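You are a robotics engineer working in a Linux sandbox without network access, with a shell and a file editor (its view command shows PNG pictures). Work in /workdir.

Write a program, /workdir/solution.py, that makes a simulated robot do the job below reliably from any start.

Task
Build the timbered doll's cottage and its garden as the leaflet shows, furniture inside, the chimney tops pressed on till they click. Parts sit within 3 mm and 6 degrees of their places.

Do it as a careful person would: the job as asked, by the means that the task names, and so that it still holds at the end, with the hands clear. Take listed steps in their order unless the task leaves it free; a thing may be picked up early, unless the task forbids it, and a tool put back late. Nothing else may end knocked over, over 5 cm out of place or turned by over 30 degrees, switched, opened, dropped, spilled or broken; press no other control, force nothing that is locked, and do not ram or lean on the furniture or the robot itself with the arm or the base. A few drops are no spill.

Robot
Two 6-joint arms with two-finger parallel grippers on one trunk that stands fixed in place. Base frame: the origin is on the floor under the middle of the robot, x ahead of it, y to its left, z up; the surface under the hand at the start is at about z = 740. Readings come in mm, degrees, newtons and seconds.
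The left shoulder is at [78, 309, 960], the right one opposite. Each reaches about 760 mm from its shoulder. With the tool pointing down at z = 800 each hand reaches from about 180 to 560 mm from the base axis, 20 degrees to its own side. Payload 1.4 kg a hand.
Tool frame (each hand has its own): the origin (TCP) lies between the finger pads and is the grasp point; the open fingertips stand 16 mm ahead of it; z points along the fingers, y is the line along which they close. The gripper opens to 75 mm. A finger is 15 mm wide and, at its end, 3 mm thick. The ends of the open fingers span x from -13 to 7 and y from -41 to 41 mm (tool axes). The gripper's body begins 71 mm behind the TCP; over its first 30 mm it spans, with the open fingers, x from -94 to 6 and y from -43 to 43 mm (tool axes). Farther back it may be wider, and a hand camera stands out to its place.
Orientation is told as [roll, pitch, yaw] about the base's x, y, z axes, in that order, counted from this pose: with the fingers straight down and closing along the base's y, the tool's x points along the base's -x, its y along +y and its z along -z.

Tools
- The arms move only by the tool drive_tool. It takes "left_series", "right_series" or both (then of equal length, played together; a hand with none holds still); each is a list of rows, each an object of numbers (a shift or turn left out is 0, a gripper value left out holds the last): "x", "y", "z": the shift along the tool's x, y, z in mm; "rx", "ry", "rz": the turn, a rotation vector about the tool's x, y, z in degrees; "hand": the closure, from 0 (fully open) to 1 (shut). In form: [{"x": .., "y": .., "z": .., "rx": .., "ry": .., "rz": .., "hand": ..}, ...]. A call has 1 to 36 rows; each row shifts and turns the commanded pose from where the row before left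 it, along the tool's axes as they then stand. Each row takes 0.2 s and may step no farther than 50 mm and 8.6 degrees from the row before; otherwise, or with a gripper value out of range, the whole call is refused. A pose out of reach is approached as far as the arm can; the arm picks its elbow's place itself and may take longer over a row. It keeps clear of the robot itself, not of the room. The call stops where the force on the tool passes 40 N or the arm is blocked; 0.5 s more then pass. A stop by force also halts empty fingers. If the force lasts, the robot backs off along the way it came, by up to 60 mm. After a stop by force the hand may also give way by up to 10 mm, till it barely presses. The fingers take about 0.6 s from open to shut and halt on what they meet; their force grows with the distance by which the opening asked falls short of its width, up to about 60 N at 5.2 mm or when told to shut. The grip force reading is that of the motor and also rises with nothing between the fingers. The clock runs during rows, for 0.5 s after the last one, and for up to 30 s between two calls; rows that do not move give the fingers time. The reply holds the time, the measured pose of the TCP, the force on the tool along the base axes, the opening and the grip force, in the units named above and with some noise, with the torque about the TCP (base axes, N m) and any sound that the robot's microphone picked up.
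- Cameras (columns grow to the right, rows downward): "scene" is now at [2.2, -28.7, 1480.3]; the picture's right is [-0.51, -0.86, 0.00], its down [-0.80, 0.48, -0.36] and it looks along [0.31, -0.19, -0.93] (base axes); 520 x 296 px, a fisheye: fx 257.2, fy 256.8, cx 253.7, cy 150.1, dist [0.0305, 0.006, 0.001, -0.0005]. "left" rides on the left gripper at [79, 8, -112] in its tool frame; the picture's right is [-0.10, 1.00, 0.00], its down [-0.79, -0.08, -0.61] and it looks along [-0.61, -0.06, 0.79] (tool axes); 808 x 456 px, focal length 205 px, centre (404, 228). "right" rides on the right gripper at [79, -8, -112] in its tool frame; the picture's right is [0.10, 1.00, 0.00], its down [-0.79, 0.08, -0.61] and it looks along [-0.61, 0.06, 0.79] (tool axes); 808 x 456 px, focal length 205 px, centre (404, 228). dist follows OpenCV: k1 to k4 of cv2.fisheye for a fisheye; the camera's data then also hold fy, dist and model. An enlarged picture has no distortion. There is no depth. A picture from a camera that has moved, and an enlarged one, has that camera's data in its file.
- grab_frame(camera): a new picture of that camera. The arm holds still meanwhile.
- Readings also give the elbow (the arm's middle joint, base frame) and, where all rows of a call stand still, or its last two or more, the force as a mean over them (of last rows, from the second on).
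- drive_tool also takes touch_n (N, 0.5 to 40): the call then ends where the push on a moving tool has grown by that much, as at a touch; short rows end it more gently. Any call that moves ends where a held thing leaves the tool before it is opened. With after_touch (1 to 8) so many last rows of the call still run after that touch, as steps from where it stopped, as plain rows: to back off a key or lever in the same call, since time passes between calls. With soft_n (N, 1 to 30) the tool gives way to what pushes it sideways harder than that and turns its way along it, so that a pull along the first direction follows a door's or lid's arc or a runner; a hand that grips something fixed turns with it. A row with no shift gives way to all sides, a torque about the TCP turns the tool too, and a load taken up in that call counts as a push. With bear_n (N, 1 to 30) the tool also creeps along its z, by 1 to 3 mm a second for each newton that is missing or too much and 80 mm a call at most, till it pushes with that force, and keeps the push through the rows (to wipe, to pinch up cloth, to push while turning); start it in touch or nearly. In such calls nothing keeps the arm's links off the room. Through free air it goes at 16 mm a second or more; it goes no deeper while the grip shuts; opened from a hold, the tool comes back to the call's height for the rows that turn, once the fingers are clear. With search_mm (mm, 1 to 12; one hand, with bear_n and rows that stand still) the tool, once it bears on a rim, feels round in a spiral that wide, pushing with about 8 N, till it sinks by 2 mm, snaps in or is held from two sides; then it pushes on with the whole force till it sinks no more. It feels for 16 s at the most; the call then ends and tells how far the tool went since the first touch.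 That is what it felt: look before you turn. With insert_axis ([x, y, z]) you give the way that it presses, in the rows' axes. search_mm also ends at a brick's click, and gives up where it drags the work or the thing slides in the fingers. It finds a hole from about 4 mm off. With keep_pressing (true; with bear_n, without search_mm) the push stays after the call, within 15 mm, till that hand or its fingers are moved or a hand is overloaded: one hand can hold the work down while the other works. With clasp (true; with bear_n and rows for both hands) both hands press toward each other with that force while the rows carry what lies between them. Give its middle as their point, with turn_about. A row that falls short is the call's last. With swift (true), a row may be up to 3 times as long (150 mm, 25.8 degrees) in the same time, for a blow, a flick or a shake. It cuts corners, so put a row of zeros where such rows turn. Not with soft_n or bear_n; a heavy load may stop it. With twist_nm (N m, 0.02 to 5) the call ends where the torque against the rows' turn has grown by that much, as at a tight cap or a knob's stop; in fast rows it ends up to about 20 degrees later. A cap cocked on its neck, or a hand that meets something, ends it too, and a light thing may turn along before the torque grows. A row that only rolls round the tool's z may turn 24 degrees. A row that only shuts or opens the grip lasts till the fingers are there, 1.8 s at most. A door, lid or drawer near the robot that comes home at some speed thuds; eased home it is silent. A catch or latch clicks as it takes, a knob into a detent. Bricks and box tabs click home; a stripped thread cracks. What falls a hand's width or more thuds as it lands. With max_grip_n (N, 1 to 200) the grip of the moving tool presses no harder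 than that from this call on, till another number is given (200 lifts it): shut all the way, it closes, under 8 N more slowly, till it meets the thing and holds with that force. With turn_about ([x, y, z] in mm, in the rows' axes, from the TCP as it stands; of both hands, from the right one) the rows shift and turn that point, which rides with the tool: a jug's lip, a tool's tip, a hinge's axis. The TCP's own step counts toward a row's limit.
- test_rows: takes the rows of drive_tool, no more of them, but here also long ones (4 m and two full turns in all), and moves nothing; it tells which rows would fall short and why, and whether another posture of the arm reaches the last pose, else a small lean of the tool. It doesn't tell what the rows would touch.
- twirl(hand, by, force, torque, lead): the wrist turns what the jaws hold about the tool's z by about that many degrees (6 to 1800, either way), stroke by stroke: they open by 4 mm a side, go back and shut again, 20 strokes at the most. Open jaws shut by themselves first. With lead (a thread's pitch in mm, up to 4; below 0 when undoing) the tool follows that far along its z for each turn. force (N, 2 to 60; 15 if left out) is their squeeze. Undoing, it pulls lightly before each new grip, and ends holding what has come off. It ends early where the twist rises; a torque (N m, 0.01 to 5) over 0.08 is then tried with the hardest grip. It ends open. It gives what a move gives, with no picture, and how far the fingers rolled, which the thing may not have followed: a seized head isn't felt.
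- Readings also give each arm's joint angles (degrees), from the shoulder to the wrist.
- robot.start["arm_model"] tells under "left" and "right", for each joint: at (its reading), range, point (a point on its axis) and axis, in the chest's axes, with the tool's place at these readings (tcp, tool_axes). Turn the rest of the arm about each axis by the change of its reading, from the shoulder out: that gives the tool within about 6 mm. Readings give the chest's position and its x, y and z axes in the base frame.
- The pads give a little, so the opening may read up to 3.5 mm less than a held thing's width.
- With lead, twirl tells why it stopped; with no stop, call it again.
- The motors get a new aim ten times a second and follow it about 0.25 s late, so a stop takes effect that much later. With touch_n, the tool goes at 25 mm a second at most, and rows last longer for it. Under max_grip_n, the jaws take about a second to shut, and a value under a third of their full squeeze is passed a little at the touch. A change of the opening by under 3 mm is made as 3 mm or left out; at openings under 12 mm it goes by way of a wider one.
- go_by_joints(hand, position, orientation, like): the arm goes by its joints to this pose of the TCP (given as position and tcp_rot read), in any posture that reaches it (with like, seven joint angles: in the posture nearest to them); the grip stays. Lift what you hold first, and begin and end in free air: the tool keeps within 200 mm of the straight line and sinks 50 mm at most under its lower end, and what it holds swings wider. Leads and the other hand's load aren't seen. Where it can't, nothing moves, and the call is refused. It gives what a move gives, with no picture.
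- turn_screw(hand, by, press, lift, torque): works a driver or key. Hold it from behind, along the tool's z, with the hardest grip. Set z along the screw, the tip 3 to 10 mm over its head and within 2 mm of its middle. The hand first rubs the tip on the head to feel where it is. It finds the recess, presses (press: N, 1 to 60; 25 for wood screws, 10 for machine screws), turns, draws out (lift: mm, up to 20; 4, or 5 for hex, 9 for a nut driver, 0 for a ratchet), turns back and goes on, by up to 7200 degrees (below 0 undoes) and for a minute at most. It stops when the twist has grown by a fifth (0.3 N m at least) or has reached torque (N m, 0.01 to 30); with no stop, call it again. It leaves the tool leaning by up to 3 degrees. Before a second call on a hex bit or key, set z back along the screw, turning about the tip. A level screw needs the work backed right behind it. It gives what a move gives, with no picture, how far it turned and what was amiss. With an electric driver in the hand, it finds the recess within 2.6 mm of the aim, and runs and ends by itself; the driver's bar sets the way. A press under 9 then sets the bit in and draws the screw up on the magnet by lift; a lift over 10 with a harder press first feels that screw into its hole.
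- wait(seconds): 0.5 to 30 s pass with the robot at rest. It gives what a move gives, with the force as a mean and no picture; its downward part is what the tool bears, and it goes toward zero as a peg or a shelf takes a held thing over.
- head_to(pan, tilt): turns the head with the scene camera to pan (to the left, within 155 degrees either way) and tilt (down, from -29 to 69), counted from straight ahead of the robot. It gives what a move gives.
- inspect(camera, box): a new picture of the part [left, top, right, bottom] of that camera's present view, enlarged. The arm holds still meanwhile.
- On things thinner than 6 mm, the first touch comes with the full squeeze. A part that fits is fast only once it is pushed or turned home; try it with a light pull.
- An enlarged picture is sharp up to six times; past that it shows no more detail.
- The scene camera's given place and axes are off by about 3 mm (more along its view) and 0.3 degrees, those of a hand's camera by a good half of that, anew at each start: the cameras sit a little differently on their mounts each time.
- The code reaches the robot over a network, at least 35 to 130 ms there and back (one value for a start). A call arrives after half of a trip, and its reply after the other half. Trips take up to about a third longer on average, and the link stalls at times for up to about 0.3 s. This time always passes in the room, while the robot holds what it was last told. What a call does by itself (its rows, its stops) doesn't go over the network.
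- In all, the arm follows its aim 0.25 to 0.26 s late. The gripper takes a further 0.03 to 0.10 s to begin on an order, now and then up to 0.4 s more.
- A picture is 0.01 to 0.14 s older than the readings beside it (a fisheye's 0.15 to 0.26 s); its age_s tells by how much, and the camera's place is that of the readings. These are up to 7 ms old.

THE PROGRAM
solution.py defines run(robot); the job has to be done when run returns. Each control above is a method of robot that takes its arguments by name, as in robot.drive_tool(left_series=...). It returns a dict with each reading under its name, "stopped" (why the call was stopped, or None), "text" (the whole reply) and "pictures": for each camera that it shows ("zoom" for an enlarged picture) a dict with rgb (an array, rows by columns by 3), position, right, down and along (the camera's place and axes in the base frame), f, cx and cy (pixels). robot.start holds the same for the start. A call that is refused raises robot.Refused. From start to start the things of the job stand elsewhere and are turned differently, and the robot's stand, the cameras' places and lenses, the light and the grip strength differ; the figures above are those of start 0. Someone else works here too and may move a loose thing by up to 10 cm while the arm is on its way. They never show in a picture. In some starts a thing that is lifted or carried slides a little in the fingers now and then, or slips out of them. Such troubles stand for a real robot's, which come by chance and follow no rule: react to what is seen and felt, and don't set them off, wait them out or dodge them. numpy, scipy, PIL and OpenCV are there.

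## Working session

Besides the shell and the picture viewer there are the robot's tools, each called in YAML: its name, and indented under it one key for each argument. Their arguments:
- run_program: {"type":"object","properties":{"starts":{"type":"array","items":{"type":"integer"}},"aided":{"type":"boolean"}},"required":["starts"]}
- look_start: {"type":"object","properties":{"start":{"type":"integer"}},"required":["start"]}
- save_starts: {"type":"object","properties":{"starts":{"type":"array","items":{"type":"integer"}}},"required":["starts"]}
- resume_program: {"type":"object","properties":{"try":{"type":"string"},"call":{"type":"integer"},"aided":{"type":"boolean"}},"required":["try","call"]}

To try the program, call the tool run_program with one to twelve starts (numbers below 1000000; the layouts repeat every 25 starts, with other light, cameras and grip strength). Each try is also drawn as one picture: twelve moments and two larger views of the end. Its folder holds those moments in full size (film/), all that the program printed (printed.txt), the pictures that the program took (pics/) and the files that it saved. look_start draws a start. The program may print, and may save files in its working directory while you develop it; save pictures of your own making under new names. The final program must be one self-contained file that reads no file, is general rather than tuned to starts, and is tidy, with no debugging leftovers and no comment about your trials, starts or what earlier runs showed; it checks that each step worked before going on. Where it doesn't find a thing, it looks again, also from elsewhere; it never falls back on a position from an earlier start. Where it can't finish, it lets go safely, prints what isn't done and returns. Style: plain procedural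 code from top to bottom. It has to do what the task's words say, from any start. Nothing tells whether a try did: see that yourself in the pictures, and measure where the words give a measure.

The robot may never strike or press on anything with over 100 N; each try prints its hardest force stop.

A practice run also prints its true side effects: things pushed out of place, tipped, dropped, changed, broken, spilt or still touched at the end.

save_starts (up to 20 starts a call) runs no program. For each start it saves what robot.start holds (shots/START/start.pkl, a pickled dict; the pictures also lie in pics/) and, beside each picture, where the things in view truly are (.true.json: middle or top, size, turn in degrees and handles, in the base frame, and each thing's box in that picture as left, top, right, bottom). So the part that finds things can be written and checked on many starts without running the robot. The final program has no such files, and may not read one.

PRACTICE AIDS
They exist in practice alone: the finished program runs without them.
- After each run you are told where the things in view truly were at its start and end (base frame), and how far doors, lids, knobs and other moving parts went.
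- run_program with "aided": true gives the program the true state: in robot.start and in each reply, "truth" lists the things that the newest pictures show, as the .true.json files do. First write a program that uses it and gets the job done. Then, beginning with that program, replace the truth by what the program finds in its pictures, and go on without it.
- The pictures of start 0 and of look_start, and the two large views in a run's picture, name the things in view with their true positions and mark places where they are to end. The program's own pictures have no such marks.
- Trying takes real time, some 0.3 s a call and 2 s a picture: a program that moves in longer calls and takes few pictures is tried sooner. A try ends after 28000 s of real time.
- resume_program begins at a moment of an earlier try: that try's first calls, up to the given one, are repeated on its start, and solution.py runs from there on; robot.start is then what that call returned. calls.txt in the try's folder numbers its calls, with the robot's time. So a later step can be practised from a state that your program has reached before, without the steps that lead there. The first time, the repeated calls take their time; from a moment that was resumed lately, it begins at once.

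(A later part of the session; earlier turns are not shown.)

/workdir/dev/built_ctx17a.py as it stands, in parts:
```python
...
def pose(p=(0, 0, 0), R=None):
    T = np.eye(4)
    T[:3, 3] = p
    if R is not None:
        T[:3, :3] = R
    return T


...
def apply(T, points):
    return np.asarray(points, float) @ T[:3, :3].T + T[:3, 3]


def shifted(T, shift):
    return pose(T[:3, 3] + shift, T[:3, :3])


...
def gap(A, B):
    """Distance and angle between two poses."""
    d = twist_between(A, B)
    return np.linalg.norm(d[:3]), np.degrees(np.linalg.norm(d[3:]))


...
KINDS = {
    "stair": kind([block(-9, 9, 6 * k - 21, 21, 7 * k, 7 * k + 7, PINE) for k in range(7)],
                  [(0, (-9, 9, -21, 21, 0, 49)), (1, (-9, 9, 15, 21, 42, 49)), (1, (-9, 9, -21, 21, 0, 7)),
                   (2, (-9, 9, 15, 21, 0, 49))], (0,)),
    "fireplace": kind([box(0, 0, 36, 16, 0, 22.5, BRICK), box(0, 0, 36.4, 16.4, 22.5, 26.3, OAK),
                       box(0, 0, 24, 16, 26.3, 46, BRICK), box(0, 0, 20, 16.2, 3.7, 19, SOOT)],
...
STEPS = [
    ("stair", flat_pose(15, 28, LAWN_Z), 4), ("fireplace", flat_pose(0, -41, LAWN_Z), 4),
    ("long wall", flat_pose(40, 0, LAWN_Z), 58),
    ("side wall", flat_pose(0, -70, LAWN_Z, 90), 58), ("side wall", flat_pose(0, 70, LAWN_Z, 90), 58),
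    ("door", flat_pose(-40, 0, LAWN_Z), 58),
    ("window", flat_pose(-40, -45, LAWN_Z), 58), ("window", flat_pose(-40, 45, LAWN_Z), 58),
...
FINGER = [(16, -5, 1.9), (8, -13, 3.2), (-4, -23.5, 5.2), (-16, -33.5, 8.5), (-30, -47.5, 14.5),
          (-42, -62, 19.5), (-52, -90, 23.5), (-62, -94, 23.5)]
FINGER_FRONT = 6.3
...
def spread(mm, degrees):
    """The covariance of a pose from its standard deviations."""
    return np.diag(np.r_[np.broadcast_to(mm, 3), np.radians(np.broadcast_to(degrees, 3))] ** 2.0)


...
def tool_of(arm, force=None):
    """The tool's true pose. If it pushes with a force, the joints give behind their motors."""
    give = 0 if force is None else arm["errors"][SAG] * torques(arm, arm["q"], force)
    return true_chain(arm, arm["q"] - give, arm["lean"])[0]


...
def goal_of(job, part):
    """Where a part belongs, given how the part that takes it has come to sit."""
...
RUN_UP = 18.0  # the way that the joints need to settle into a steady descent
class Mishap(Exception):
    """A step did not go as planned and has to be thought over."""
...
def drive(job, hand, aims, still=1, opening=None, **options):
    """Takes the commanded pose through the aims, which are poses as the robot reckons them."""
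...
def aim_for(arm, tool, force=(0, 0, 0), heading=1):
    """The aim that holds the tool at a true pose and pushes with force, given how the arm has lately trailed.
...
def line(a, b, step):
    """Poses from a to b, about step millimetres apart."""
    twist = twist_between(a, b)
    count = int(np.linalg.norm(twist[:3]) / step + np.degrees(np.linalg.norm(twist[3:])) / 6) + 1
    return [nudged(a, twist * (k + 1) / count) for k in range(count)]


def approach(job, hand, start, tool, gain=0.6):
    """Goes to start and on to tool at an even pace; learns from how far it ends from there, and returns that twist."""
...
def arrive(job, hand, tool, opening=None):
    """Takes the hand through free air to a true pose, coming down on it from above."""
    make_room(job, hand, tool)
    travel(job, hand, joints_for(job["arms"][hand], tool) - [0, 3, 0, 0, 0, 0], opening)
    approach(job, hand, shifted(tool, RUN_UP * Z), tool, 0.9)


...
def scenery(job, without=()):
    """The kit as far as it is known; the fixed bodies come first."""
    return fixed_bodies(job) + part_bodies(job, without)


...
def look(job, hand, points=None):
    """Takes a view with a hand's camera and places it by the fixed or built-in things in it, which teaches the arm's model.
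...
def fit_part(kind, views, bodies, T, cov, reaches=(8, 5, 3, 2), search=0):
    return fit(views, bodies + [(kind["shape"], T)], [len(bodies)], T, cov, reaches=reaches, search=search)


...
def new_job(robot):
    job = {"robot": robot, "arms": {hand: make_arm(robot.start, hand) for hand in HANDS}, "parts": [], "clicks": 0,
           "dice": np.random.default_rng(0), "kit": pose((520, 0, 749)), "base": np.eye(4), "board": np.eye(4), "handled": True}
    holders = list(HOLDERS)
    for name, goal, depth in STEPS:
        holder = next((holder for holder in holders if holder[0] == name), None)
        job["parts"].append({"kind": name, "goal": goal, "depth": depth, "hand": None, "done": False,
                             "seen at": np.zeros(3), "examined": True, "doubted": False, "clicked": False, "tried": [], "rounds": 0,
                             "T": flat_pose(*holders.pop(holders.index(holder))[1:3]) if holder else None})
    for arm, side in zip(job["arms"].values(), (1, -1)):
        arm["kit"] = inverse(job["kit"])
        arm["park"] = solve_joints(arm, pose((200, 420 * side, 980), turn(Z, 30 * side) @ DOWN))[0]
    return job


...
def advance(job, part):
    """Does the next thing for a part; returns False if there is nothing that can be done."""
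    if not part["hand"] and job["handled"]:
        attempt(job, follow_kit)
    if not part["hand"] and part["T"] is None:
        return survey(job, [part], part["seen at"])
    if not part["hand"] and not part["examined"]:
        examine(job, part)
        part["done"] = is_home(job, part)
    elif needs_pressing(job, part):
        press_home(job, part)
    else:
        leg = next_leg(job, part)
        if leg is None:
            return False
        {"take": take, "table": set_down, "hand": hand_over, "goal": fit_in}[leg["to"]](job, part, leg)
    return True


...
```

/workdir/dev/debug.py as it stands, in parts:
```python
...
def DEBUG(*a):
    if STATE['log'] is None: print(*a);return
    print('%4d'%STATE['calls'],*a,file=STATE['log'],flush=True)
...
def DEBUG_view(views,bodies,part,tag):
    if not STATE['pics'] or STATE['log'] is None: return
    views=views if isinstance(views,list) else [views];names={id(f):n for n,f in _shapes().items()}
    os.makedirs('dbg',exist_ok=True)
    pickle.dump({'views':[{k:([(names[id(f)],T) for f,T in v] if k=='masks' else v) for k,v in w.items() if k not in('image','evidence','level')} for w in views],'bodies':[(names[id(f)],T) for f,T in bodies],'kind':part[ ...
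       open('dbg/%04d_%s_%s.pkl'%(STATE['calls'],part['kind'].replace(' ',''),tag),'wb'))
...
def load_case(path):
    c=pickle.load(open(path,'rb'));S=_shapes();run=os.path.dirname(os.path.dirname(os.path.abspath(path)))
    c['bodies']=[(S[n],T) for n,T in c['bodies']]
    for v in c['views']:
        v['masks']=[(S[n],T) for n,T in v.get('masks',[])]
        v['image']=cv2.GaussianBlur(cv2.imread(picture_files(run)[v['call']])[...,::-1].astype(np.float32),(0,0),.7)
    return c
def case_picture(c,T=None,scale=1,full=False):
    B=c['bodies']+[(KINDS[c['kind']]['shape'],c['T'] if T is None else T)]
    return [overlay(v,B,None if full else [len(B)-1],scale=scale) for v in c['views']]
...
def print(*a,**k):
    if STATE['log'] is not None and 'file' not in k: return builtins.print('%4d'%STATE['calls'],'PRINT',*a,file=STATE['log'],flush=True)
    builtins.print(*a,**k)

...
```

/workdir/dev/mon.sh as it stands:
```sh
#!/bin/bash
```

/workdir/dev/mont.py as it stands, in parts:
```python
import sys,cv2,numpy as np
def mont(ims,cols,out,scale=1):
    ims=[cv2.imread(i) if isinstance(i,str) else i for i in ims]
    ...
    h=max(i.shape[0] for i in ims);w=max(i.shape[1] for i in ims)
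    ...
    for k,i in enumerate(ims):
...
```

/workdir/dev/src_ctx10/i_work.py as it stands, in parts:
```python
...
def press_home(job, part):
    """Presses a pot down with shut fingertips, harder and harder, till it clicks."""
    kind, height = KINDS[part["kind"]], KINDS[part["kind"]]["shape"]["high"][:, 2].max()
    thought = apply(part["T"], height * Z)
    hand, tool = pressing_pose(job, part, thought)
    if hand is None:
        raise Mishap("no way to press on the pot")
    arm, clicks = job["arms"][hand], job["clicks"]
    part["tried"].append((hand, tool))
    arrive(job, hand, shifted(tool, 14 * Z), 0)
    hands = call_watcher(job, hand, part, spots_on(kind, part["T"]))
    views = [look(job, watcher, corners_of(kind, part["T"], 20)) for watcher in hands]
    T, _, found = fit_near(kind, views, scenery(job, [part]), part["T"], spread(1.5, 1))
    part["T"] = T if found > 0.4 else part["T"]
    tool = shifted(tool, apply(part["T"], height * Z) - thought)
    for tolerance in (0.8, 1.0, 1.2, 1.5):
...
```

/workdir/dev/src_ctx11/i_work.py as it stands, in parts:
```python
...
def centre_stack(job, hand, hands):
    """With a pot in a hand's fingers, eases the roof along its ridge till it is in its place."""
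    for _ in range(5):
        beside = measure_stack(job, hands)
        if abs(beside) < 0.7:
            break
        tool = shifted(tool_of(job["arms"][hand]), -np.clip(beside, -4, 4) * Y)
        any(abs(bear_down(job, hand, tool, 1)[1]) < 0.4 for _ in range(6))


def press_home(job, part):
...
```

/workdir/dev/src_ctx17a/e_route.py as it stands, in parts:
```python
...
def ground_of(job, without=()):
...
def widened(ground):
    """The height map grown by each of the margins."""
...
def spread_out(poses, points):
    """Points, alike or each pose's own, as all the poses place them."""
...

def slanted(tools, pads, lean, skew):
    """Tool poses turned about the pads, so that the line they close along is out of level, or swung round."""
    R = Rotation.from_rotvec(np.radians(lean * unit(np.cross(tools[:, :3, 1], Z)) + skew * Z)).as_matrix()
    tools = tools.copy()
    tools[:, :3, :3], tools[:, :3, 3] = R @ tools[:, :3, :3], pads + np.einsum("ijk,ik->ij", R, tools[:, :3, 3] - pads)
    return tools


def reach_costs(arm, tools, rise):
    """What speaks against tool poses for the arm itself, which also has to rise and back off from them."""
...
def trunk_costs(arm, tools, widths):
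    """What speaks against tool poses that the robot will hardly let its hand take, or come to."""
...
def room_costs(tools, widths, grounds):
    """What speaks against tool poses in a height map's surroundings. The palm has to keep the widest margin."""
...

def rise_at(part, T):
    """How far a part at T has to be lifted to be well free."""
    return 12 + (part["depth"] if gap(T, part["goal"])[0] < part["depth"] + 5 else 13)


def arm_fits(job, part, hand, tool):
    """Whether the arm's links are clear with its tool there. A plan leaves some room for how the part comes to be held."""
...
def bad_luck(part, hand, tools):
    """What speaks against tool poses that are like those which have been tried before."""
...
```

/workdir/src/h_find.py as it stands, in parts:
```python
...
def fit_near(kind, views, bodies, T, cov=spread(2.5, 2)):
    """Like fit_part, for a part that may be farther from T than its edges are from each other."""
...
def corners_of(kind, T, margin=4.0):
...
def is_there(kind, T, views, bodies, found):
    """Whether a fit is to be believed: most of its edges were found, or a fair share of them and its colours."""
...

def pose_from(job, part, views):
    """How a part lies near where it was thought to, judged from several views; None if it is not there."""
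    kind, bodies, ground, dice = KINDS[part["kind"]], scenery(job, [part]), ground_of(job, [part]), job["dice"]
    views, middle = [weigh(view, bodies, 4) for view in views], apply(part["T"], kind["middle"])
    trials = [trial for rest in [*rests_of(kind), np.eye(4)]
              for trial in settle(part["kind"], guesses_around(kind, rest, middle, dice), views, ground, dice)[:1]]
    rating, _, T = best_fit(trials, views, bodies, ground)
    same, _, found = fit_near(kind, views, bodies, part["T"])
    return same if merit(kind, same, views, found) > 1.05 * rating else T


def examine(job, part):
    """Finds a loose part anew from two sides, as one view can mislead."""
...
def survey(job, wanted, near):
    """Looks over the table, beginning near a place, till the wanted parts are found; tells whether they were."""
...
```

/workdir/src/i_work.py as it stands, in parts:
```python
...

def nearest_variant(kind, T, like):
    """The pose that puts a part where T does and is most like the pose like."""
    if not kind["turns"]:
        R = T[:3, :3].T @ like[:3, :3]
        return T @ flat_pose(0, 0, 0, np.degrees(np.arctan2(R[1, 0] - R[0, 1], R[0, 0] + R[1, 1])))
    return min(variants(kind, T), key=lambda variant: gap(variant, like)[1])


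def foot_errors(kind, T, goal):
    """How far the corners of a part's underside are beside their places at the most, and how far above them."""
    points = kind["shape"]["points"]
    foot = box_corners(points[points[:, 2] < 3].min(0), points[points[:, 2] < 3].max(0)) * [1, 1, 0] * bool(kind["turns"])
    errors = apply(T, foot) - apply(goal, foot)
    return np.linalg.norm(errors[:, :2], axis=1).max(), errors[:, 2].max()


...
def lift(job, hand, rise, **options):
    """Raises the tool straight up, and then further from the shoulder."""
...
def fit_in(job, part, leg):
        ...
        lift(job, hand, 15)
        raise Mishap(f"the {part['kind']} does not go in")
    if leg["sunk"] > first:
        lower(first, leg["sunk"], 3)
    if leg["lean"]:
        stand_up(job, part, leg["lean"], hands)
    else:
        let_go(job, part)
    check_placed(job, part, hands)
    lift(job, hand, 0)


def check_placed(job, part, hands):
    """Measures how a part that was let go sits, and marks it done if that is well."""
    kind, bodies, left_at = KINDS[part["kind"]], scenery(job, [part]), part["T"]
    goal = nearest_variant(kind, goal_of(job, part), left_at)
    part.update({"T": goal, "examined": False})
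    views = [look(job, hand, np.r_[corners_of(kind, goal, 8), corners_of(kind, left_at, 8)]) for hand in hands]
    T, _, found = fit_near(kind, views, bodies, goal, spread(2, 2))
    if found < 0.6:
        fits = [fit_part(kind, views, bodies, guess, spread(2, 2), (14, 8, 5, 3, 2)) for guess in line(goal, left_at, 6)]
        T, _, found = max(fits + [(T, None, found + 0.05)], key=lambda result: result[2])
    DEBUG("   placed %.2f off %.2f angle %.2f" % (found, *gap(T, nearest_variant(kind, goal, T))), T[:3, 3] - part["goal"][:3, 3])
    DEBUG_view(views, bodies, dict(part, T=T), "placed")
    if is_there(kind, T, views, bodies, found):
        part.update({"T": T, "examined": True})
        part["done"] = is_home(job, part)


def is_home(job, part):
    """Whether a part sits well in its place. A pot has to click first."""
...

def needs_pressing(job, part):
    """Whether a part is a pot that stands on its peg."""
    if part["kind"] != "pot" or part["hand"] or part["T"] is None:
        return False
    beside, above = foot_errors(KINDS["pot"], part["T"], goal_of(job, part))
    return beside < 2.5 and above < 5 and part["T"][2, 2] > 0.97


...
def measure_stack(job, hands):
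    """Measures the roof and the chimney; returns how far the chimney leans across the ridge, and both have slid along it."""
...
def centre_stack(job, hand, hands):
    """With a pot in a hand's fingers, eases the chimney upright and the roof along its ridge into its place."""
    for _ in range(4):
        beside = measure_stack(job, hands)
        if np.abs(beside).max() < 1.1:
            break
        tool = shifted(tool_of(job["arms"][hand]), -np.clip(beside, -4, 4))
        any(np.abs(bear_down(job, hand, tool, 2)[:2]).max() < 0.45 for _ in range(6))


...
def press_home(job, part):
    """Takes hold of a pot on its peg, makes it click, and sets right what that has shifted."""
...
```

```bash
cd /workdir; cat > dev/t.py <<'E'
from lib import *
import glob
goal=[T for n,T,_ in STEPS if n=='roof'][0]
for run in ('061_start105','061_start114','061_start100','061_start102'):
    fs=sorted(glob.glob('runs/%s/dbg/*.pkl'%run))
    last=max(i for i,f in enumerate(fs) if '_pot_' in f)
    print(run)
    for f in fs[last:]:
        c=load_case(f)
        if c['kind']=='chimney':continue
        B=[b for b in c['bodies'] if b[0] is not KINDS['roof']['shape']]
        T0=c['T'] if c['kind']=='roof' else [b[1] for b in c['bodies'] if b[0] is KINDS['roof']['shape']][0]
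        out=[]
        for v in c['views']:
            T,cov,fo=fit_part(KINDS['roof'],[v],B,T0,spread((1,2,.4),.5),(8,5,3,2))
            if fo>.5 and cov[1,1]<.5: out.append('y %.2f sd %.2f f %.2f cam %s'%(T[1,3],np.sqrt(cov[1,1]),fo,v['T'][:3,3].round()))
        if out: print('  ',f.split('/')[-1][:-4],' | '.join(out))
E
time python3 dev/t.py 2>&1 | cut -c1-170
```

```text
061_start105
   0956_roof_stack y -0.09 sd 0.23 f 0.79 cam [   6. -157.  284.] | y 0.25 sd 0.17 f 0.88 cam [-275.    5.  241.]
   0962_roof_stack y -0.02 sd 0.21 f 0.86 cam [   4. -158.  316.] | y 0.31 sd 0.17 f 0.87 cam [-275.    4.  241.]
   1005_barrel_held y -0.19 sd 0.31 f 0.58 cam [-52. -53. 168.]
   1013_barrel_held y -0.17 sd 0.25 f 0.55 cam [-53. -54. 168.]
   1016_barrel_held y -0.15 sd 0.32 f 0.56 cam [-53. -54. 159.]
   1021_barrel_placed y 0.00 sd 0.25 f 0.62 cam [-51. -60. 196.]
   1049_tree_held y -0.52 sd 0.61 f 0.62 cam [-225.  193.  293.] | y 0.51 sd 0.27 f 0.87 cam [-172.   20.  343.]
   1065_tree_held y 0.16 sd 0.32 f 0.87 cam [-43.  77. 230.] | y 0.36 sd 0.30 f 0.56 cam [-233.   48.  165.]
   1070_tree_held y 0.25 sd 0.33 f 0.97 cam [-44.  77. 223.] | y 0.30 sd 0.35 f 0.83 cam [-233.   49.  165.]
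   1076_tree_held y 0.28 sd 0.32 f 1.00 cam [-42.  77. 220.] | y 0.33 sd 0.34 f 0.84 cam [-232.   49.  165.]
   1080_tree_held y 0.25 sd 0.33 f 1.00 cam [-42.  78. 222.]
   1083_tree_held y 0.13 sd 0.33 f 1.00 cam [-43.  78. 206.] | y 0.29 sd 0.34 f 0.72 cam [-232.   49.  165.]
   1089_tree_placed y 0.14 sd 0.39 f 0.86 cam [-41.  89. 237.] | y 0.30 sd 0.34 f 0.71 cam [-232.   50.  165.]
   1143_fence_held y -0.46 sd 0.51 f 0.80 cam [ -94. -125.  178.] | y -0.06 sd 0.36 f 0.80 cam [-330.   10.  223.]
   1147_fence_held y -0.63 sd 0.58 f 0.74 cam [ -95. -130.  170.]
   1150_fence_held y -0.61 sd 0.69 f 0.75 cam [ -96. -131.  158.]
   1155_fence_placed y -0.40 sd 0.53 f 0.74 cam [ -98. -132.  191.]
   1162_roof_stack y 2.12 sd 0.21 f 0.84 cam [-174.  105.  218.]
061_start114
   1017_pot_take y 0.55 sd 0.44 f 0.85 cam [   7. -169.  318.]
   1037_roof_stack y 0.55 sd 0.23 f 0.80 cam [   8. -160.  281.] | y 0.82 sd 0.18 f 0.65 cam [-273.    6.  244.]
   1042_roof_stack y 0.76 sd 0.23 f 0.84 cam [   6. -163.  312.] | y 0.83 sd 0.18 f 0.63 cam [-273.    5.  244.]
   1071_barrel_held y 0.86 sd 0.29 f 1.00 cam [-50. -73. 189.]
   1079_barrel_held y 0.53 sd 0.28 f 0.84 cam [-49. -71. 181.]
   1086_barrel_held y 0.70 sd 0.29 f 0.83 cam [-50. -72. 179.]
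   1089_barrel_held y 0.72 sd 0.29 f 0.79 cam [-51. -72. 172.]
   1094_barrel_placed y 0.71 sd 0.38 f 0.93 cam [-48. -84. 206.]
   1138_tree_held y 0.88 sd 0.32 f 0.80 cam [-40.  79. 231.] | y 0.80 sd 0.14 f 0.79 cam [-236.  105.  168.]
   1141_tree_held y 0.90 sd 0.33 f 0.97 cam [-41.  79. 223.] | y 0.85 sd 0.18 f 0.79 cam [-236.  105.  167.]
   1144_tree_held y 0.72 sd 0.33 f 1.00 cam [-41.  78. 206.] | y 1.15 sd 0.49 f 0.79 cam [-236.  105.  167.]
   1150_tree_placed y 0.73 sd 0.36 f 0.94 cam [-44.  85. 234.] | y 1.03 sd 0.39 f 0.81 cam [-236.  105.  167.]
   1217_fence_held y 0.13 sd 0.54 f 0.69 cam [ -90. -129.  178.]
   1221_fence_held y 0.32 sd 0.65 f 0.57 cam [ -91. -133.  171.]
   1224_fence_held y 0.24 sd 0.67 f 0.77 cam [ -91. -133.  159.]
   1229_fence_placed y 0.20 sd 0.54 f 0.75 cam [ -92. -134.  194.]
   1236_roof_stack y 2.77 sd 0.20 f 0.87 cam [-178.  107.  216.]
061_start100
   1091_pot_take y 1.80 sd 0.61 f 0.93 cam [ -80. -206.  225.]
   1114_roof_stack y 3.31 sd 0.24 f 0.67 cam [ -63. -181.  192.] | y 3.62 sd 0.19 f 0.63 cam [-209.    6.  209.]
   1122_roof_stack y 1.56 sd 0.24 f 0.64 cam [ -63. -183.  191.] | y 1.79 sd 0.18 f 0.60 cam [-209.    6.  210.]
   1125_roof_stack y 0.90 sd 0.24 f 0.60 cam [ -62. -185.  189.] | y 1.21 sd 0.18 f 0.58 cam [-209.    6.  209.]
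   1131_roof_stack y 0.85 sd 0.27 f 0.74 cam [ -70. -203.  216.] | y 1.07 sd 0.22 f 0.56 cam [-209.    5.  209.]
   1163_barrel_held y 1.05 sd 0.36 f 0.83 cam [-39. -94. 193.]
   1171_barrel_held y 1.00 sd 0.35 f 0.92 cam [-39. -91. 181.]
   1175_barrel_held y 1.04 sd 0.35 f 0.80 cam [-39. -91. 180.]
   1183_barrel_held y 1.04 sd 0.35 f 0.88 cam [-38. -92. 182.]
   1188_barrel_held y 1.11 sd 0.36 f 0.84 cam [-40. -92. 180.]
   1191_barrel_held y 1.22 sd 0.37 f 0.80 cam [-40. -92. 171.]
   1254_tree_held y 1.59 sd 0.35 f 0.58 cam [-213.   -3.  164.]
   1258_tree_held y 1.77 sd 0.52 f 0.61 cam [-37. 146. 224.]
   1261_tree_held y 1.83 sd 0.55 f 0.62 cam [-36. 145. 206.]
   1267_tree_placed y 1.70 sd 0.37 f 0.66 cam [-213.   -2.  165.]
   1334_fence_held y 0.93 sd 0.57 f 0.69 cam [ -94. -128.  174.] | y 1.03 sd 0.24 f 0.65 cam [-370.  -51.  160.]
   1337_fence_held y 0.98 sd 0.62 f 0.67 cam [ -93. -130.  167.] | y 1.01 sd 0.24 f 0.64 cam [-371.  -51.  160.]
   1341_fence_held y 0.95 sd 0.29 f 0.73 cam [-371.  -51.  159.]
   1346_fence_placed y 0.93 sd 0.58 f 0.77 cam [-100. -133.  184.] | y 1.13 sd 0.28 f 0.67 cam [-371.  -51.  159.]
   1353_roof_stack y 2.46 sd 0.25 f 0.81 cam [-213.    5.  212.]
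061_start102
   1397_roof_stack y -0.10 sd 0.16 f 0.76 cam [-141.  -39.  221.] | y 2.89 sd 0.14 f 0.80 cam [-183.  108.  214.]
   1405_roof_stack y 1.20 sd 0.12 f 0.73 cam [-143.  -41.  217.] | y 2.45 sd 0.15 f 0.73 cam [-183.  108.  214.]
   1411_roof_stack y 1.14 sd 0.14 f 0.90 cam [-157.  -45.  249.] | y 2.37 sd 0.15 f 0.73 cam [-183.  107.  214.]
   1418_roof_stack y 2.40 sd 0.21 f 0.85 cam [-212.    5.  212.]
real	0m10.716s
user	0m10.448s
sys	0m0.188s
```

```bash
cd /workdir; cat > dev/t.py <<'E'
from lib import *
ims=[]
for f in ('061_start105/dbg/1162_roof_stack','061_start100/dbg/1353_roof_stack'):
    c=load_case('runs/'+f+'.pkl')
    ims+=case_picture(c,scale=2,full=True)
mont(ims,1,'/workdir/v/a.png',1)
E
python3 dev/t.py; grep -E "^11(5[5-9]|6[0-3]) " runs/061_start105/moves.txt | cut -c1-140;  grep -E "^ *11(5[5-9]|6[0-3]) " runs/061_start105/log.txt | cut -c1-160; grep -E "^13(4[7-9]|5[0-3]) " runs/061_start100/moves.txt | cut -c1-140;  grep -E "^ *13(4[7-9]|5[0-3]) " runs/061_start100/log.txt | cut -c1-160
```

```text
1155 LOOK left f 1227 found 0.73 [ 0.06 -0.44  0.05] [ 0.02 -0.05 -0.18] sd [0.22 0.37 0.3 ]
1156 2242.1 right 4 [-95.41 -50.67 100.09] q [ 37.39  18.87 112.42  40.91  88.99 -52.52] dq [-0.14 -1.35  0.15  0.04 -0.01  0.07] lag [1.51 
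1157 2249.6 left 34 [-248.04  495.9   224.78] q [-37.82  -9.36 114.36  75.45  90.11  -8.11] dq [-0.78 -0.33 -0.92  0.8  -0.1  -0.49] lag [-1
1158 2255.1 right 24 [-238.59 -331.67  229.44] q [-37.75  -9.21 113.18  75.62  89.97  -8.51] dq [-0.82 -0.49  0.26  0.64  0.04 -0.06] lag [-
1160 2262.7 left 24 [-55.76  62.86 173.83] q [ 32.12  12.82 126.56 -13.03  69.91  65.7 ] dq [ 0.15  0.21  1.23 -0.77 -0.22  0.03] lag [-5.14
1161 LOOK left f 205 found 0.97 [ 2.68  0.31 -0.08] [ 0.03 -0.08  0.07] sd [0.25 0.23 0.28]
1162 LOOK left f 339 found 0.93 [ 0.24  0.34 -0.05] [-0.02  0.    0.02] sd [0.21 0.24 0.26]
1163 2269.4 left 24 [-244.13  494.9   224.51] q [-38.17  -8.98 114.14  75.69  89.28  -8.08] dq [-0.43 -0.7  -0.7   0.56  0.73 -0.52] lag [-2
1155    placed 0.80 off 0.80 angle 0.33 [ 0.11 -0.64  0.46]
1156 SAVED fence clock 2242 real 2727 cpu 422
1159    follow base 0.94 [-0.31 -0.13] -0.03 
1159    follow board 0.83 [-0.12 -0.02] -0.00 
1162    stack roof 0.82 ['0.93'] [-2.46  1.73  1.27] [0.46 0.11 0.69]
1162    stack chimney 0.94 ['0.93'] [ 0.01 -0.3   0.21] [ 0.08 -0.05  0.3 ]
1163 END cpu 426 real 2749
1347 2730.3 right 4 [-96.27 -50.72 103.37] q [ 25.19  53.68  55.81  69.82  90.4  -61.3 ] dq [-0.13 -1.81  0.25  0.04  0.04 -0.1 ] lag [ 2.24
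1348 2737.3 left 31 [-401.35  503.59  222.42] q [-38.52  -9.87 115.04  75.39  90.31  -8.41] dq [-0.05  0.16 -1.58  0.86 -0.31 -0.16] lag [2.
1349 2743.3 right 27 [-395.36 -352.03  228.55] q [-38.18  -8.74 112.9   75.67  90.38  -8.99] dq [-0.39 -0.97  0.56  0.59 -0.38  0.42] lag [-
1351 2751.8 left 26 [-86.75  29.43 164.01] q [ 35.16  32.02 100.28  -3.81  96.21  84.5 ] dq [ 0.05  0.93 -0.85 -0.85  0.14  0.29] lag [ 4.63
1352 LOOK left f 205 found 0.95 [-0.31  0.32  0.56] [-0.01  0.01 -0.06] sd [0.31 0.24 0.35]
1353 LOOK left f 311 found 0.95 [ 0.07 -0.17 -0.04] [ 0.08 -0.01  0.  ] sd [0.24 0.28 0.28]
1347 SAVED fence clock 2730 real 3074 cpu 468
1350    follow base 0.90 [0.96 0.29] 0.18 
1350    follow board 0.96 [0.3 0.1] 0.02 
1353    stack roof 0.85 ['0.95'] [-1.9   2.09  1.75] [ 0.19 -0.7   0.43]
1353    stack chimney 0.84 ['0.95'] [1.52 0.96 0.2 ] [0.42 0.   1.75]
```

View /workdir/v/a.png

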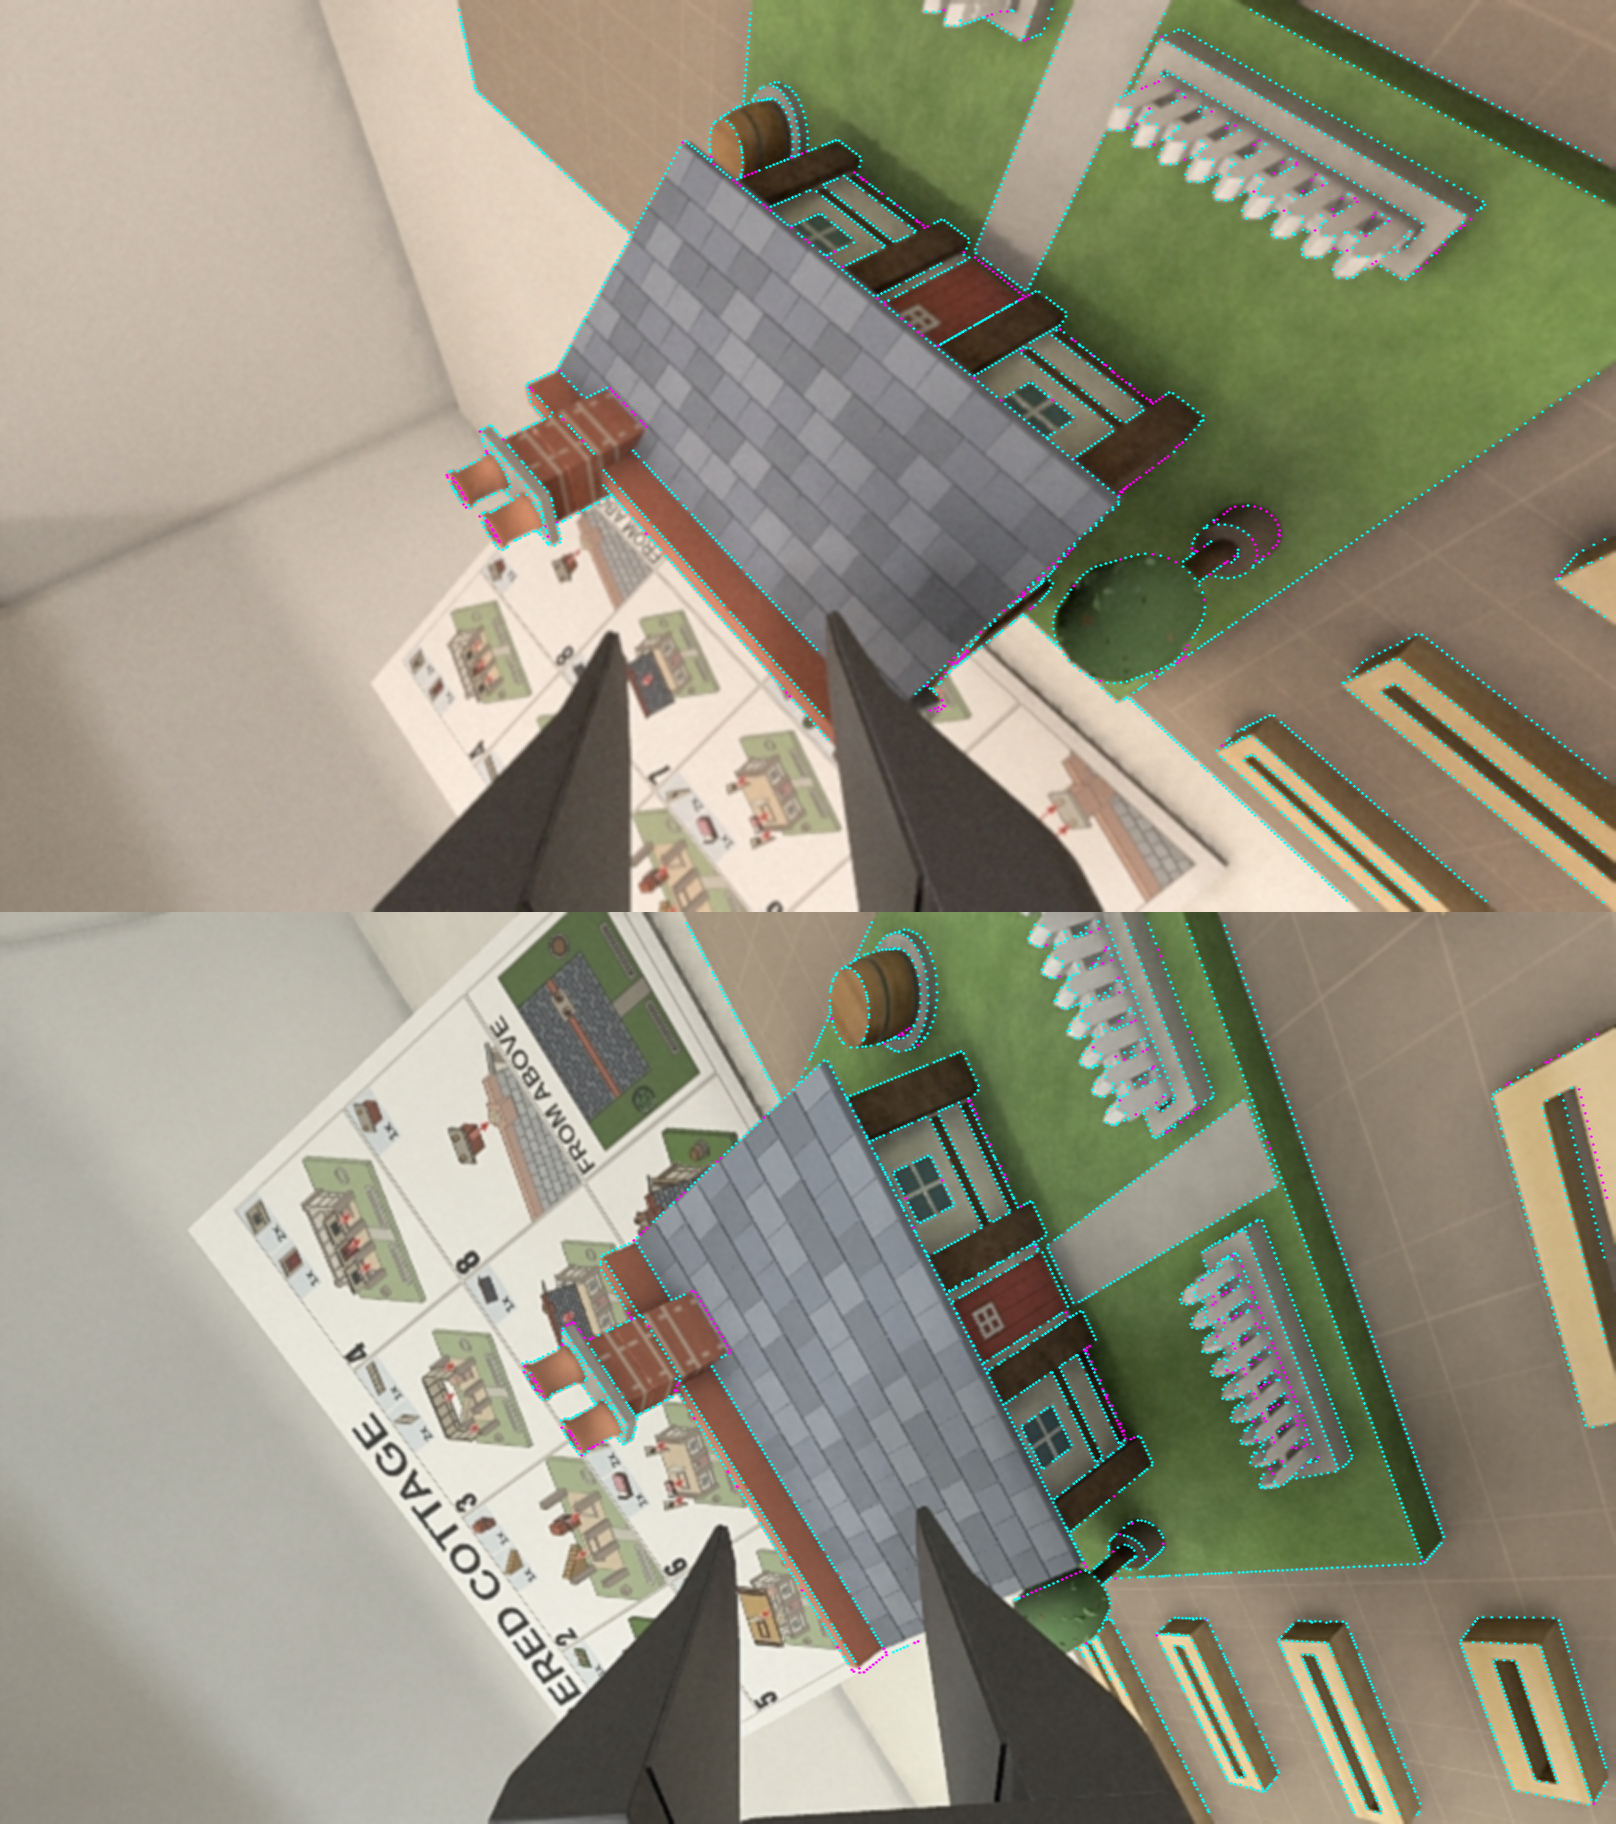

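```bash
cd /workdir; grep -E "stack (roof|chim)|pressed" runs/061_start110/log.txt | sed -E "s/\['[^]]*'\]//; s/give \[[^]]*\]//" | awk '/stack/{print; n++} /pressed 2 /&&n>0{print}' | cut -c1-130 | tail -48
```

```text
 798    stack roof 0.78  [0.66 1.51 0.38] [ 0.14 -0.2   0.16]
 798    stack chimney 0.68  [1.06 1.79 0.48] [  0.06   2.04 179.84]
 799    pressed 2 [-0.14  1.44 -0.  ]  bias [-5.72 -4.35] F [4.  1.5 6.1] 1
 800    pressed 2 [-0.11  1.43 -0.  ]  bias [-5.64 -5.35] F [2.2 1.3 4.8] 1
 801    pressed 2 [-0.09  1.43 -0.  ]  bias [-5.57 -6.35] F [3.4 1.8 4.7] 1
 802    pressed 2 [-0.09  1.1  -0.  ]  bias [-5.51 -7.13] F [2.8 2.1 4.6] 1
 803    pressed 2 [-0.1   0.83 -0.  ]  bias [-5.44 -7.71] F [2.8 1.1 4.6] 1
 804    pressed 2 [-0.08  0.78 -0.  ]  bias [-5.38 -8.25] F [2.6 1.8 4.8] 1
 807    stack roof 0.77  [0.76 1.48 0.19] [ 0.18 -0.21  0.21]
 807    stack chimney 0.71  [0.9  1.45 0.27] [  0.16   2.16 179.84]
 808    pressed 2 [-0.05  0.43  0.35]  bias [-5.34 -8.55] F [6.  3.2 6. ] 1
 810    stack roof 0.77  [0.8  1.26 0.17] [ 0.18 -0.17  0.24]
 810    stack chimney 0.79  [0.9  1.11 0.15] [  0.3    1.84 179.81]
 811    pressed 2 [-0.44  0.69 -0.  ]  bias [-5.03 -9.04] F [4.6 1.7 6.3] 1
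 812    pressed 2 [-0.44  0.69 -0.  ]  bias [-4.72 -9.52] F [3.6 1.4 5. ] 1
 813    pressed 2 [-0.39  0.63 -0.  ]  bias [-4.45 -9.96] F [0.1 1.  3.5] 1
 814    pressed 2 [-0.22  0.31 -0.  ]  bias [ -4.29 -10.18] F [1.5 1.  4.2] 1
 816    stack roof 0.77  [0.8  0.95 0.19] [ 0.2  -0.17  0.26]
 816    stack chimney 0.76  [0.81 0.54 0.11] [  0.14   1.38 179.73]
 822    stack roof 0.78  [0.71 0.86 0.3 ] [ 0.1  -0.16  0.22]
 822    stack chimney 0.64  [1.04 0.44 0.29] [  0.5    1.06 179.74]
 924    pressed 2 [ 0.48  0.06 -0.1 ]  bias [-2.9   2.58] F [-5.5 -1.4  2.4] 1
 933    pressed 2 [ 0.54  1.22 -1.27]  bias [-5.13 -1.64] F [4.5 0.4 6.4] 2
 938    stack roof 0.72  [0.62 2.27 0.24] [0.25 0.03 0.24]
 938    stack chimney 0.72  [ 0.94  1.91 -0.  ] [  -0.58   -0.59 -179.97]
 939    pressed 2 [0.29 1.69 0.18]  bias [-5.58 -3.63] F [6.  1.2 5.8] 2
 940    pressed 2 [ 0.39  1.48 -0.  ]  bias [-5.85 -4.67] F [3.7 0.1 5.9] 2
 941    pressed 2 [ 0.42  1.34 -0.  ]  bias [-6.14 -5.61] F [3.3 1.2 6.2] 2
 942    pressed 2 [ 0.3   0.96 -0.  ]  bias [-6.36 -6.28] F [4.1 1.  5.7] 2
 943    pressed 2 [ 0.34  0.55 -0.  ]  bias [-6.6  -6.67] F [3.1 0.9 5.4] 2
 944    pressed 2 [ 0.34  0.55 -0.  ]  bias [-6.84 -7.06] F [4.  0.9 5.7] 2
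 946    stack roof 0.71  [0.68 2.29 0.16] [0.3  0.07 0.23]
 946    stack chimney 0.69  [ 0.83  1.61 -0.07] [  -0.65   -0.06 -179.89]
 947    pressed 2 [-0.05  1.12 -0.  ]  bias [-6.8  -7.84] F [4.4 0.4 5.5] 2
 948    pressed 2 [-0.06  0.93 -0.  ]  bias [-6.76 -8.49] F [4.7 1.8 5. ] 2
 949    pressed 2 [-0.04  0.61 -0.  ]  bias [-6.73 -8.91] F [3.6 1.6 5.7] 2
 950    pressed 2 [-0.08  0.29 -0.  ]  bias [-6.67 -9.12] F [3.2 0.7 5.1] 2
 953    stack roof 0.72  [0.71 1.94 0.15] [0.31 0.07 0.23]
 953    stack chimney 0.65  [ 0.95  0.94 -0.06] [  -0.44    0.32 -179.84]
 954    pressed 2 [ 0.09  0.75 -0.  ]  bias [-6.74 -9.64] F [3.5 2.1 5.6] 2
 955    pressed 2 [ 0.07  0.23 -0.  ]  bias [-6.78 -9.8 ] F [5.8 2.5 5.5] 2
 957    stack roof 0.70  [0.71 1.42 0.18] [0.28 0.04 0.21]
 957    stack chimney 0.67  [0.6  0.34 0.09] [  -0.51    2.04 -179.61]
 962    stack roof 0.72  [0.74 1.21 0.29] [0.19 0.08 0.24]
 962    stack chimney 0.82  [0.86 1.13 0.41] [  -0.35    0.91 -179.3 ]
1167    stack roof 0.84  [0.62 0.76 0.4 ] [0.14 0.28 0.33]
1167    stack chimney 0.90  [0.72 0.87 0.39] [  -0.33    0.75 -179.24]
```

```bash
cd /workdir; diff -rq src dev/src_ctx17a; cmp solution.py dev/built_ctx17a.py && echo "solution = built"; cat dev/ed.py
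```

```text
Files src/h_find.py and dev/src_ctx17a/h_find.py differ
Files src/i_work.py and dev/src_ctx17a/i_work.py differ
solution = built
def sub(f,a,b):
    f='/workdir/src/'+f.removesuffix('.py')+'.py';s=open(f).read();assert s.count(a)==1,(f,s.count(a),a);open(f,'w').write(s.replace(a,b))
def fn(f,name,new):
    """replace a whole top-level function (new may hold several, or be empty)"""
    import re
    f='/workdir/src/'+f.removesuffix('.py')+'.py';s=open(f).read();a=s.index('\ndef %s('%name)+1;m=re.search(r'\n\n\n(?=\S)',s[a:]);b=a+m.end() if m else len(s)
    new=new.strip('\n');open(f,'w').write(s[:a]+(new+('\n\n\n' if m else '\n') if new else '')+s[b:])
```

```bash
cd /workdir; cp -r src dev/src_ctx17b; cat > dev/e1.py <<'E'
import sys
sys.path.insert(0,'/workdir/dev');from ed import *
s=open('/workdir/src/i_work.py').read()
nv=s[s.index('def nearest_variant'):s.index('def foot_errors')]
sub('i_work',nv,'')
sub('e_route','def slanted(',nv+'def slanted(')
sub('h_find','def pose_from(','''def fit_placed(job, part, views, bodies):
    """Fits a part that is in its place, or has stuck on the way there; returns its pose and the share of its edges found."""
    kind = KINDS[part["kind"]]
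    goal = nearest_variant(kind, goal_of(job, part), part["T"])
    T, _, found = fit_near(kind, views, bodies, goal, spread(2, 2))
    guesses = line(goal, part["T"], 6) + line(goal, shifted(goal, part["depth"] * Z), 6)
    fits = [fit_part(kind, views, bodies, guess, spread(2, 2), (14, 8, 5, 3, 2)) for guess in guesses if found < 0.75]
    return max([(T, found)] + [(other, share) for other, _, share in fits if share > found + 0.05], key=lambda result: result[1])


def is_at_goal(part, T):
    """Whether a part at T is in its place or on the last of its way down."""
    return gap(T, part["goal"])[0] < part["depth"] + 5


def pose_from(''')
# is_at_goal belongs with the routes
s=open('/workdir/src/h_find.py').read()
ia=s[s.index('def is_at_goal'):s.index('def pose_from')]
sub('h_find',ia,'')
sub('e_route','def rise_at(',ia+'def rise_at(')
sub('e_route','(part["depth"] if gap(T, part["goal"])[0] < part["depth"] + 5 else 13)','(part["depth"] if is_at_goal(part, T) else 13)')
sub('h_find','''    same, _, found = fit_near(kind, views, bodies, part["T"])
''','''    same, _, found = fit_near(kind, views, bodies, part["T"])
    if found < 0.75 and is_at_goal(part, part["T"]):
        same, found = max((same, found), fit_placed(job, part, views, bodies), key=lambda result: result[1])
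''')
fn('i_work','check_placed','''
def check_placed(job, part, hands):
    """Measures how a part that was let go sits, and marks it done if that is well."""
    kind, bodies, left_at = KINDS[part["kind"]], scenery(job, [part]), part["T"]
    goal = nearest_variant(kind, goal_of(job, part), left_at)
    part.update({"T": goal, "examined": False})
    views = [look(job, hand, np.r_[corners_of(kind, goal, 8), corners_of(kind, left_at, 8)]) for hand in hands]
    T, found = fit_placed(job, dict(part, T=left_at), views, bodies)
    DEBUG("   placed %.2f off %.2f angle %.2f" % (found, *gap(T, nearest_variant(kind, goal, T))), T[:3, 3] - part["goal"][:3, 3])
    DEBUG_view(views, bodies, dict(part, T=T), "placed")
    if is_there(kind, T, views, bodies, found):
        part.update({"T": T, "examined": True})
        part["done"] = is_home(job, part)
''')
sub('i_work','def needs_pressing(','''def is_wedged(part):
    """Whether a panel has stuck on its way down its grooves, and may yet be freed by a push."""
    if part["depth"] < 20 or part["hand"] or part["pushes"] > 2:
        return False
    kind = KINDS[part["kind"]]
    beside, above = foot_errors(kind, part["T"], nearest_variant(kind, part["goal"], part["T"]))
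    return beside < 4 and 2 < above < part["depth"] and part["T"][2, 2] > 0.98


def push_down(job, part):
    """Presses on the higher end of a wedged panel with shut fingertips."""
    kind, T = KINDS[part["kind"]], part["T"]
    _, end, top = kind["shape"]["points"].max(0)
    part["pushes"] += 1
    hand, tool = plan_push(job, part, apply(T, np.array([0, (end - 16) * np.sign(T[2, 1]), top])))
    DEBUG(part["kind"], "push", hand, T[:3, 3], T[2, :3], tool[:3, 3], tool[:3, 2])
    arm = job["arms"][hand]
    arrive(job, hand, shifted(tool, 14 * Z), 0)
    look(job, hand, corners_of(kind, T, 8))
    for _ in range(6):
        error = approach(job, hand, shifted(tool, (4 + RUN_UP) * Z), shifted(tool, 4 * Z))
        DEBUG("   hover", error[:3])
        if abs(error[:3] @ T[:3, 0]) < 0.7:
            break
    part["examined"], job["handled"] = False, True
    aims = [aim_for(arm, above) for above in line(shifted(tool, 4 * Z), tool, 2)]
    drive(job, hand, aims + [aim_for(arm, tool, -Z * newtons) for newtons in range(1, 3 + 2 * part["pushes"])], still=3)
    DEBUG("   pushed", (tool_of(arm) - tool)[:3, 3], arm["force"])
    lift(job, hand, 30)


def needs_pressing(''')
s=open('/workdir/src/e_route.py').read()
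open('/workdir/src/e_route.py','w').write(s.rstrip('\n')+'''


def plan_push(job, part, spot):
    """The hand, and the pose in which its shut fingertips bear on a spot on top of a part."""
    tools = np.tile(np.eye(4), (30000, 1, 1))
    tools[:, :3, :3] = Rotation.from_quat(job["dice"].normal(size=(len(tools), 4))).as_matrix()
    tools = tools[(tools[:, 2, 2] < -0.3) & (np.abs(tools[:, 2, 1]) < 0.25)]
    tips = spread_out(tools, np.array([(FINGER[0][1], 0, 16), (FINGER_FRONT, 0, 16), (FINGER[1][1], 0, FINGER[1][0])]))
    lowest = tips[..., 2].argmin(1)
    tools[:, :3, 3] = spot - tips[np.arange(len(tools)), lowest]
    tools, grounds, options = tools[lowest < 2], widened(ground_of(job, [part])), []
    shut, room = np.zeros(len(tools)), room_costs(pose(-5 * Z) @ tools, np.zeros(len(tools)), grounds)
    for hand, arm in job["arms"].items():
        cost = room + reach_costs(arm, tools, 30) + trunk_costs(arm, tools, shut) + bad_luck(part, hand, tools)
        options += [(cost[k], hand, tools[k]) for k in np.argsort(cost)[:8] if np.isfinite(cost[k])]
    for _, hand, tool in sorted(options, key=lambda option: option[0]):
        if arm_fits(job, part, hand, tool):
            return hand, tool
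    return None, None
''')
sub('i_work','''    DEBUG(part["kind"], "push", hand''','''    if hand is None:
        raise Mishap(f"the {part['kind']} cannot be pushed down")
    DEBUG(part["kind"], "push", hand''')
sub('i_work','''    for _ in range(4):
        beside = measure_stack(job, hands)
        if np.abs(beside).max() < 1.1:
            break
        tool = shifted(tool_of(job["arms"][hand]), -np.clip(beside, -4, 4))
''','''    for _ in range(5):
        beside = measure_stack(job, hands)
        if abs(beside[0]) < 1.1 and abs(beside[1]) < 0.8:
            break
        # The chimney's play on its peg has to be taken up before the roof follows.
        play = 0.7 * np.sign(beside[1]) * (abs(beside[1]) > 0.8) * Y
        tool = shifted(tool_of(job["arms"][hand]), -np.clip(beside + play, -4, 4))
''')
sub('y_run','''"tried": [], "rounds": 0,
                             "T"''','''"tried": [],
                             "rounds": 0, "pushes": 0,
                             "T"''')
sub('y_run','''        return survey(job, [part], part["seen at"])
''','''        if survey(job, [part], part["seen at"]):
            return True
        # It may sit in its place, where a survey does not look for it.
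        part["T"] = goal_of(job, part)
        examine(job, part)
        part["done"] = is_home(job, part)
        return part["T"] is not None
''')
sub('y_run','''    elif needs_pressing(job, part):
        press_home(job, part)
''','''    elif needs_pressing(job, part):
        press_home(job, part)
    elif is_wedged(part):
        push_down(job, part)
''')
E
python3 dev/e1.py; python3 dev/names.py; grep -n "def load_job" -A16 dev/*.py | grep -v built | cut -d- -f3-; grep -n "def dev_run" -A40 dev/debug.py | cut -d- -f2-
```

```text
unused set()
dev/debug.py:89:def load_job(f):
    job=pickle.load(open(f,'rb'));job.setdefault('base',np.eye(4));job.setdefault('board',np.eye(4));job.setdefault('handled',True)
    for p in job['parts']: p.setdefault('rounds',0);p.setdefault('tried',[]);p.setdefault('clicked',False)
    return job
59:def dev_run(robot,resume=None,stop=None,body=None,limit=1600):
    STATE.update(limit=limit,log=open('log.txt','w'),moves=open('moves.txt','w'),stop=stop,t0=time.time());robot=Counting(robot)
    try:
        if resume and robot.start['clock']>1:
            cands=[]
            for run,call in resume:
                f=glob.glob('/workdir/runs/%s/job%d.pkl'%(run if '_' in run else run+'*',call))[0];job=pickle.load(open(f,'rb'));cands.append((abs(job['reply']['clock']-robot.start['clock']),f,call,job))
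            _,f,call,job=min(cands,key=lambda c:c[0])
            for part in job['parts']: part.setdefault('tried',[]);part.setdefault('examined',False);part.setdefault('doubted',False);part.setdefault('clicked',False);part.setdefault('rounds',0)
            job.setdefault('base',np.eye(4));job.setdefault('board',np.eye(4));job.setdefault('handled',True)
            if 'overview' not in job: job['overview']=robot.r.grab_frame(camera='scene')['pictures']['scene']
            STATE['calls']=STATE['first']=call;job['robot']=robot;DEBUG('resumed',f)
        else:
            job=new_job(robot);get_bearings(job)
        (body or build)(job)
        builtins.print('left:',[p['kind'] for p in job['parts'] if not p['done']])
    except SystemExit: pass
    DEBUG('END cpu %.0f real %.0f'%(time.process_time(),time.time()-STATE['t0']))

def DEBUG_trace(e):
    import traceback
    if not isinstance(e,Mishap): DEBUG('TRACE',traceback.format_exc())
def DEBUG_look(hand,view,T,sure):
    d=twist_between(view['T'],T)
    if STATE['log']: print(STATE['calls'],'LOOK',hand,'f %.0f found %.2f'%(view['f'],view['found']),d[:3],np.degrees(d[3:]),'sd',np.sqrt(np.diag(sure))[:3],file=STATE['moves'],flush=True)
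import builtins
def print(*a,**k):
    if STATE['log'] is not None and 'file' not in k: return builtins.print('%4d'%STATE['calls'],'PRINT',*a,file=STATE['log'],flush=True)
    builtins.print(*a,**k)

def load_job(f):
    job=pickle.load(open(f,'rb'));job.setdefault('base',np.eye(4));job.setdefault('board',np.eye(4));job.setdefault('handled',True)
    for p in job['parts']: p.setdefault('rounds',0);p.setdefault('tried',[]);p.setdefault('clicked',False)
    return job
```

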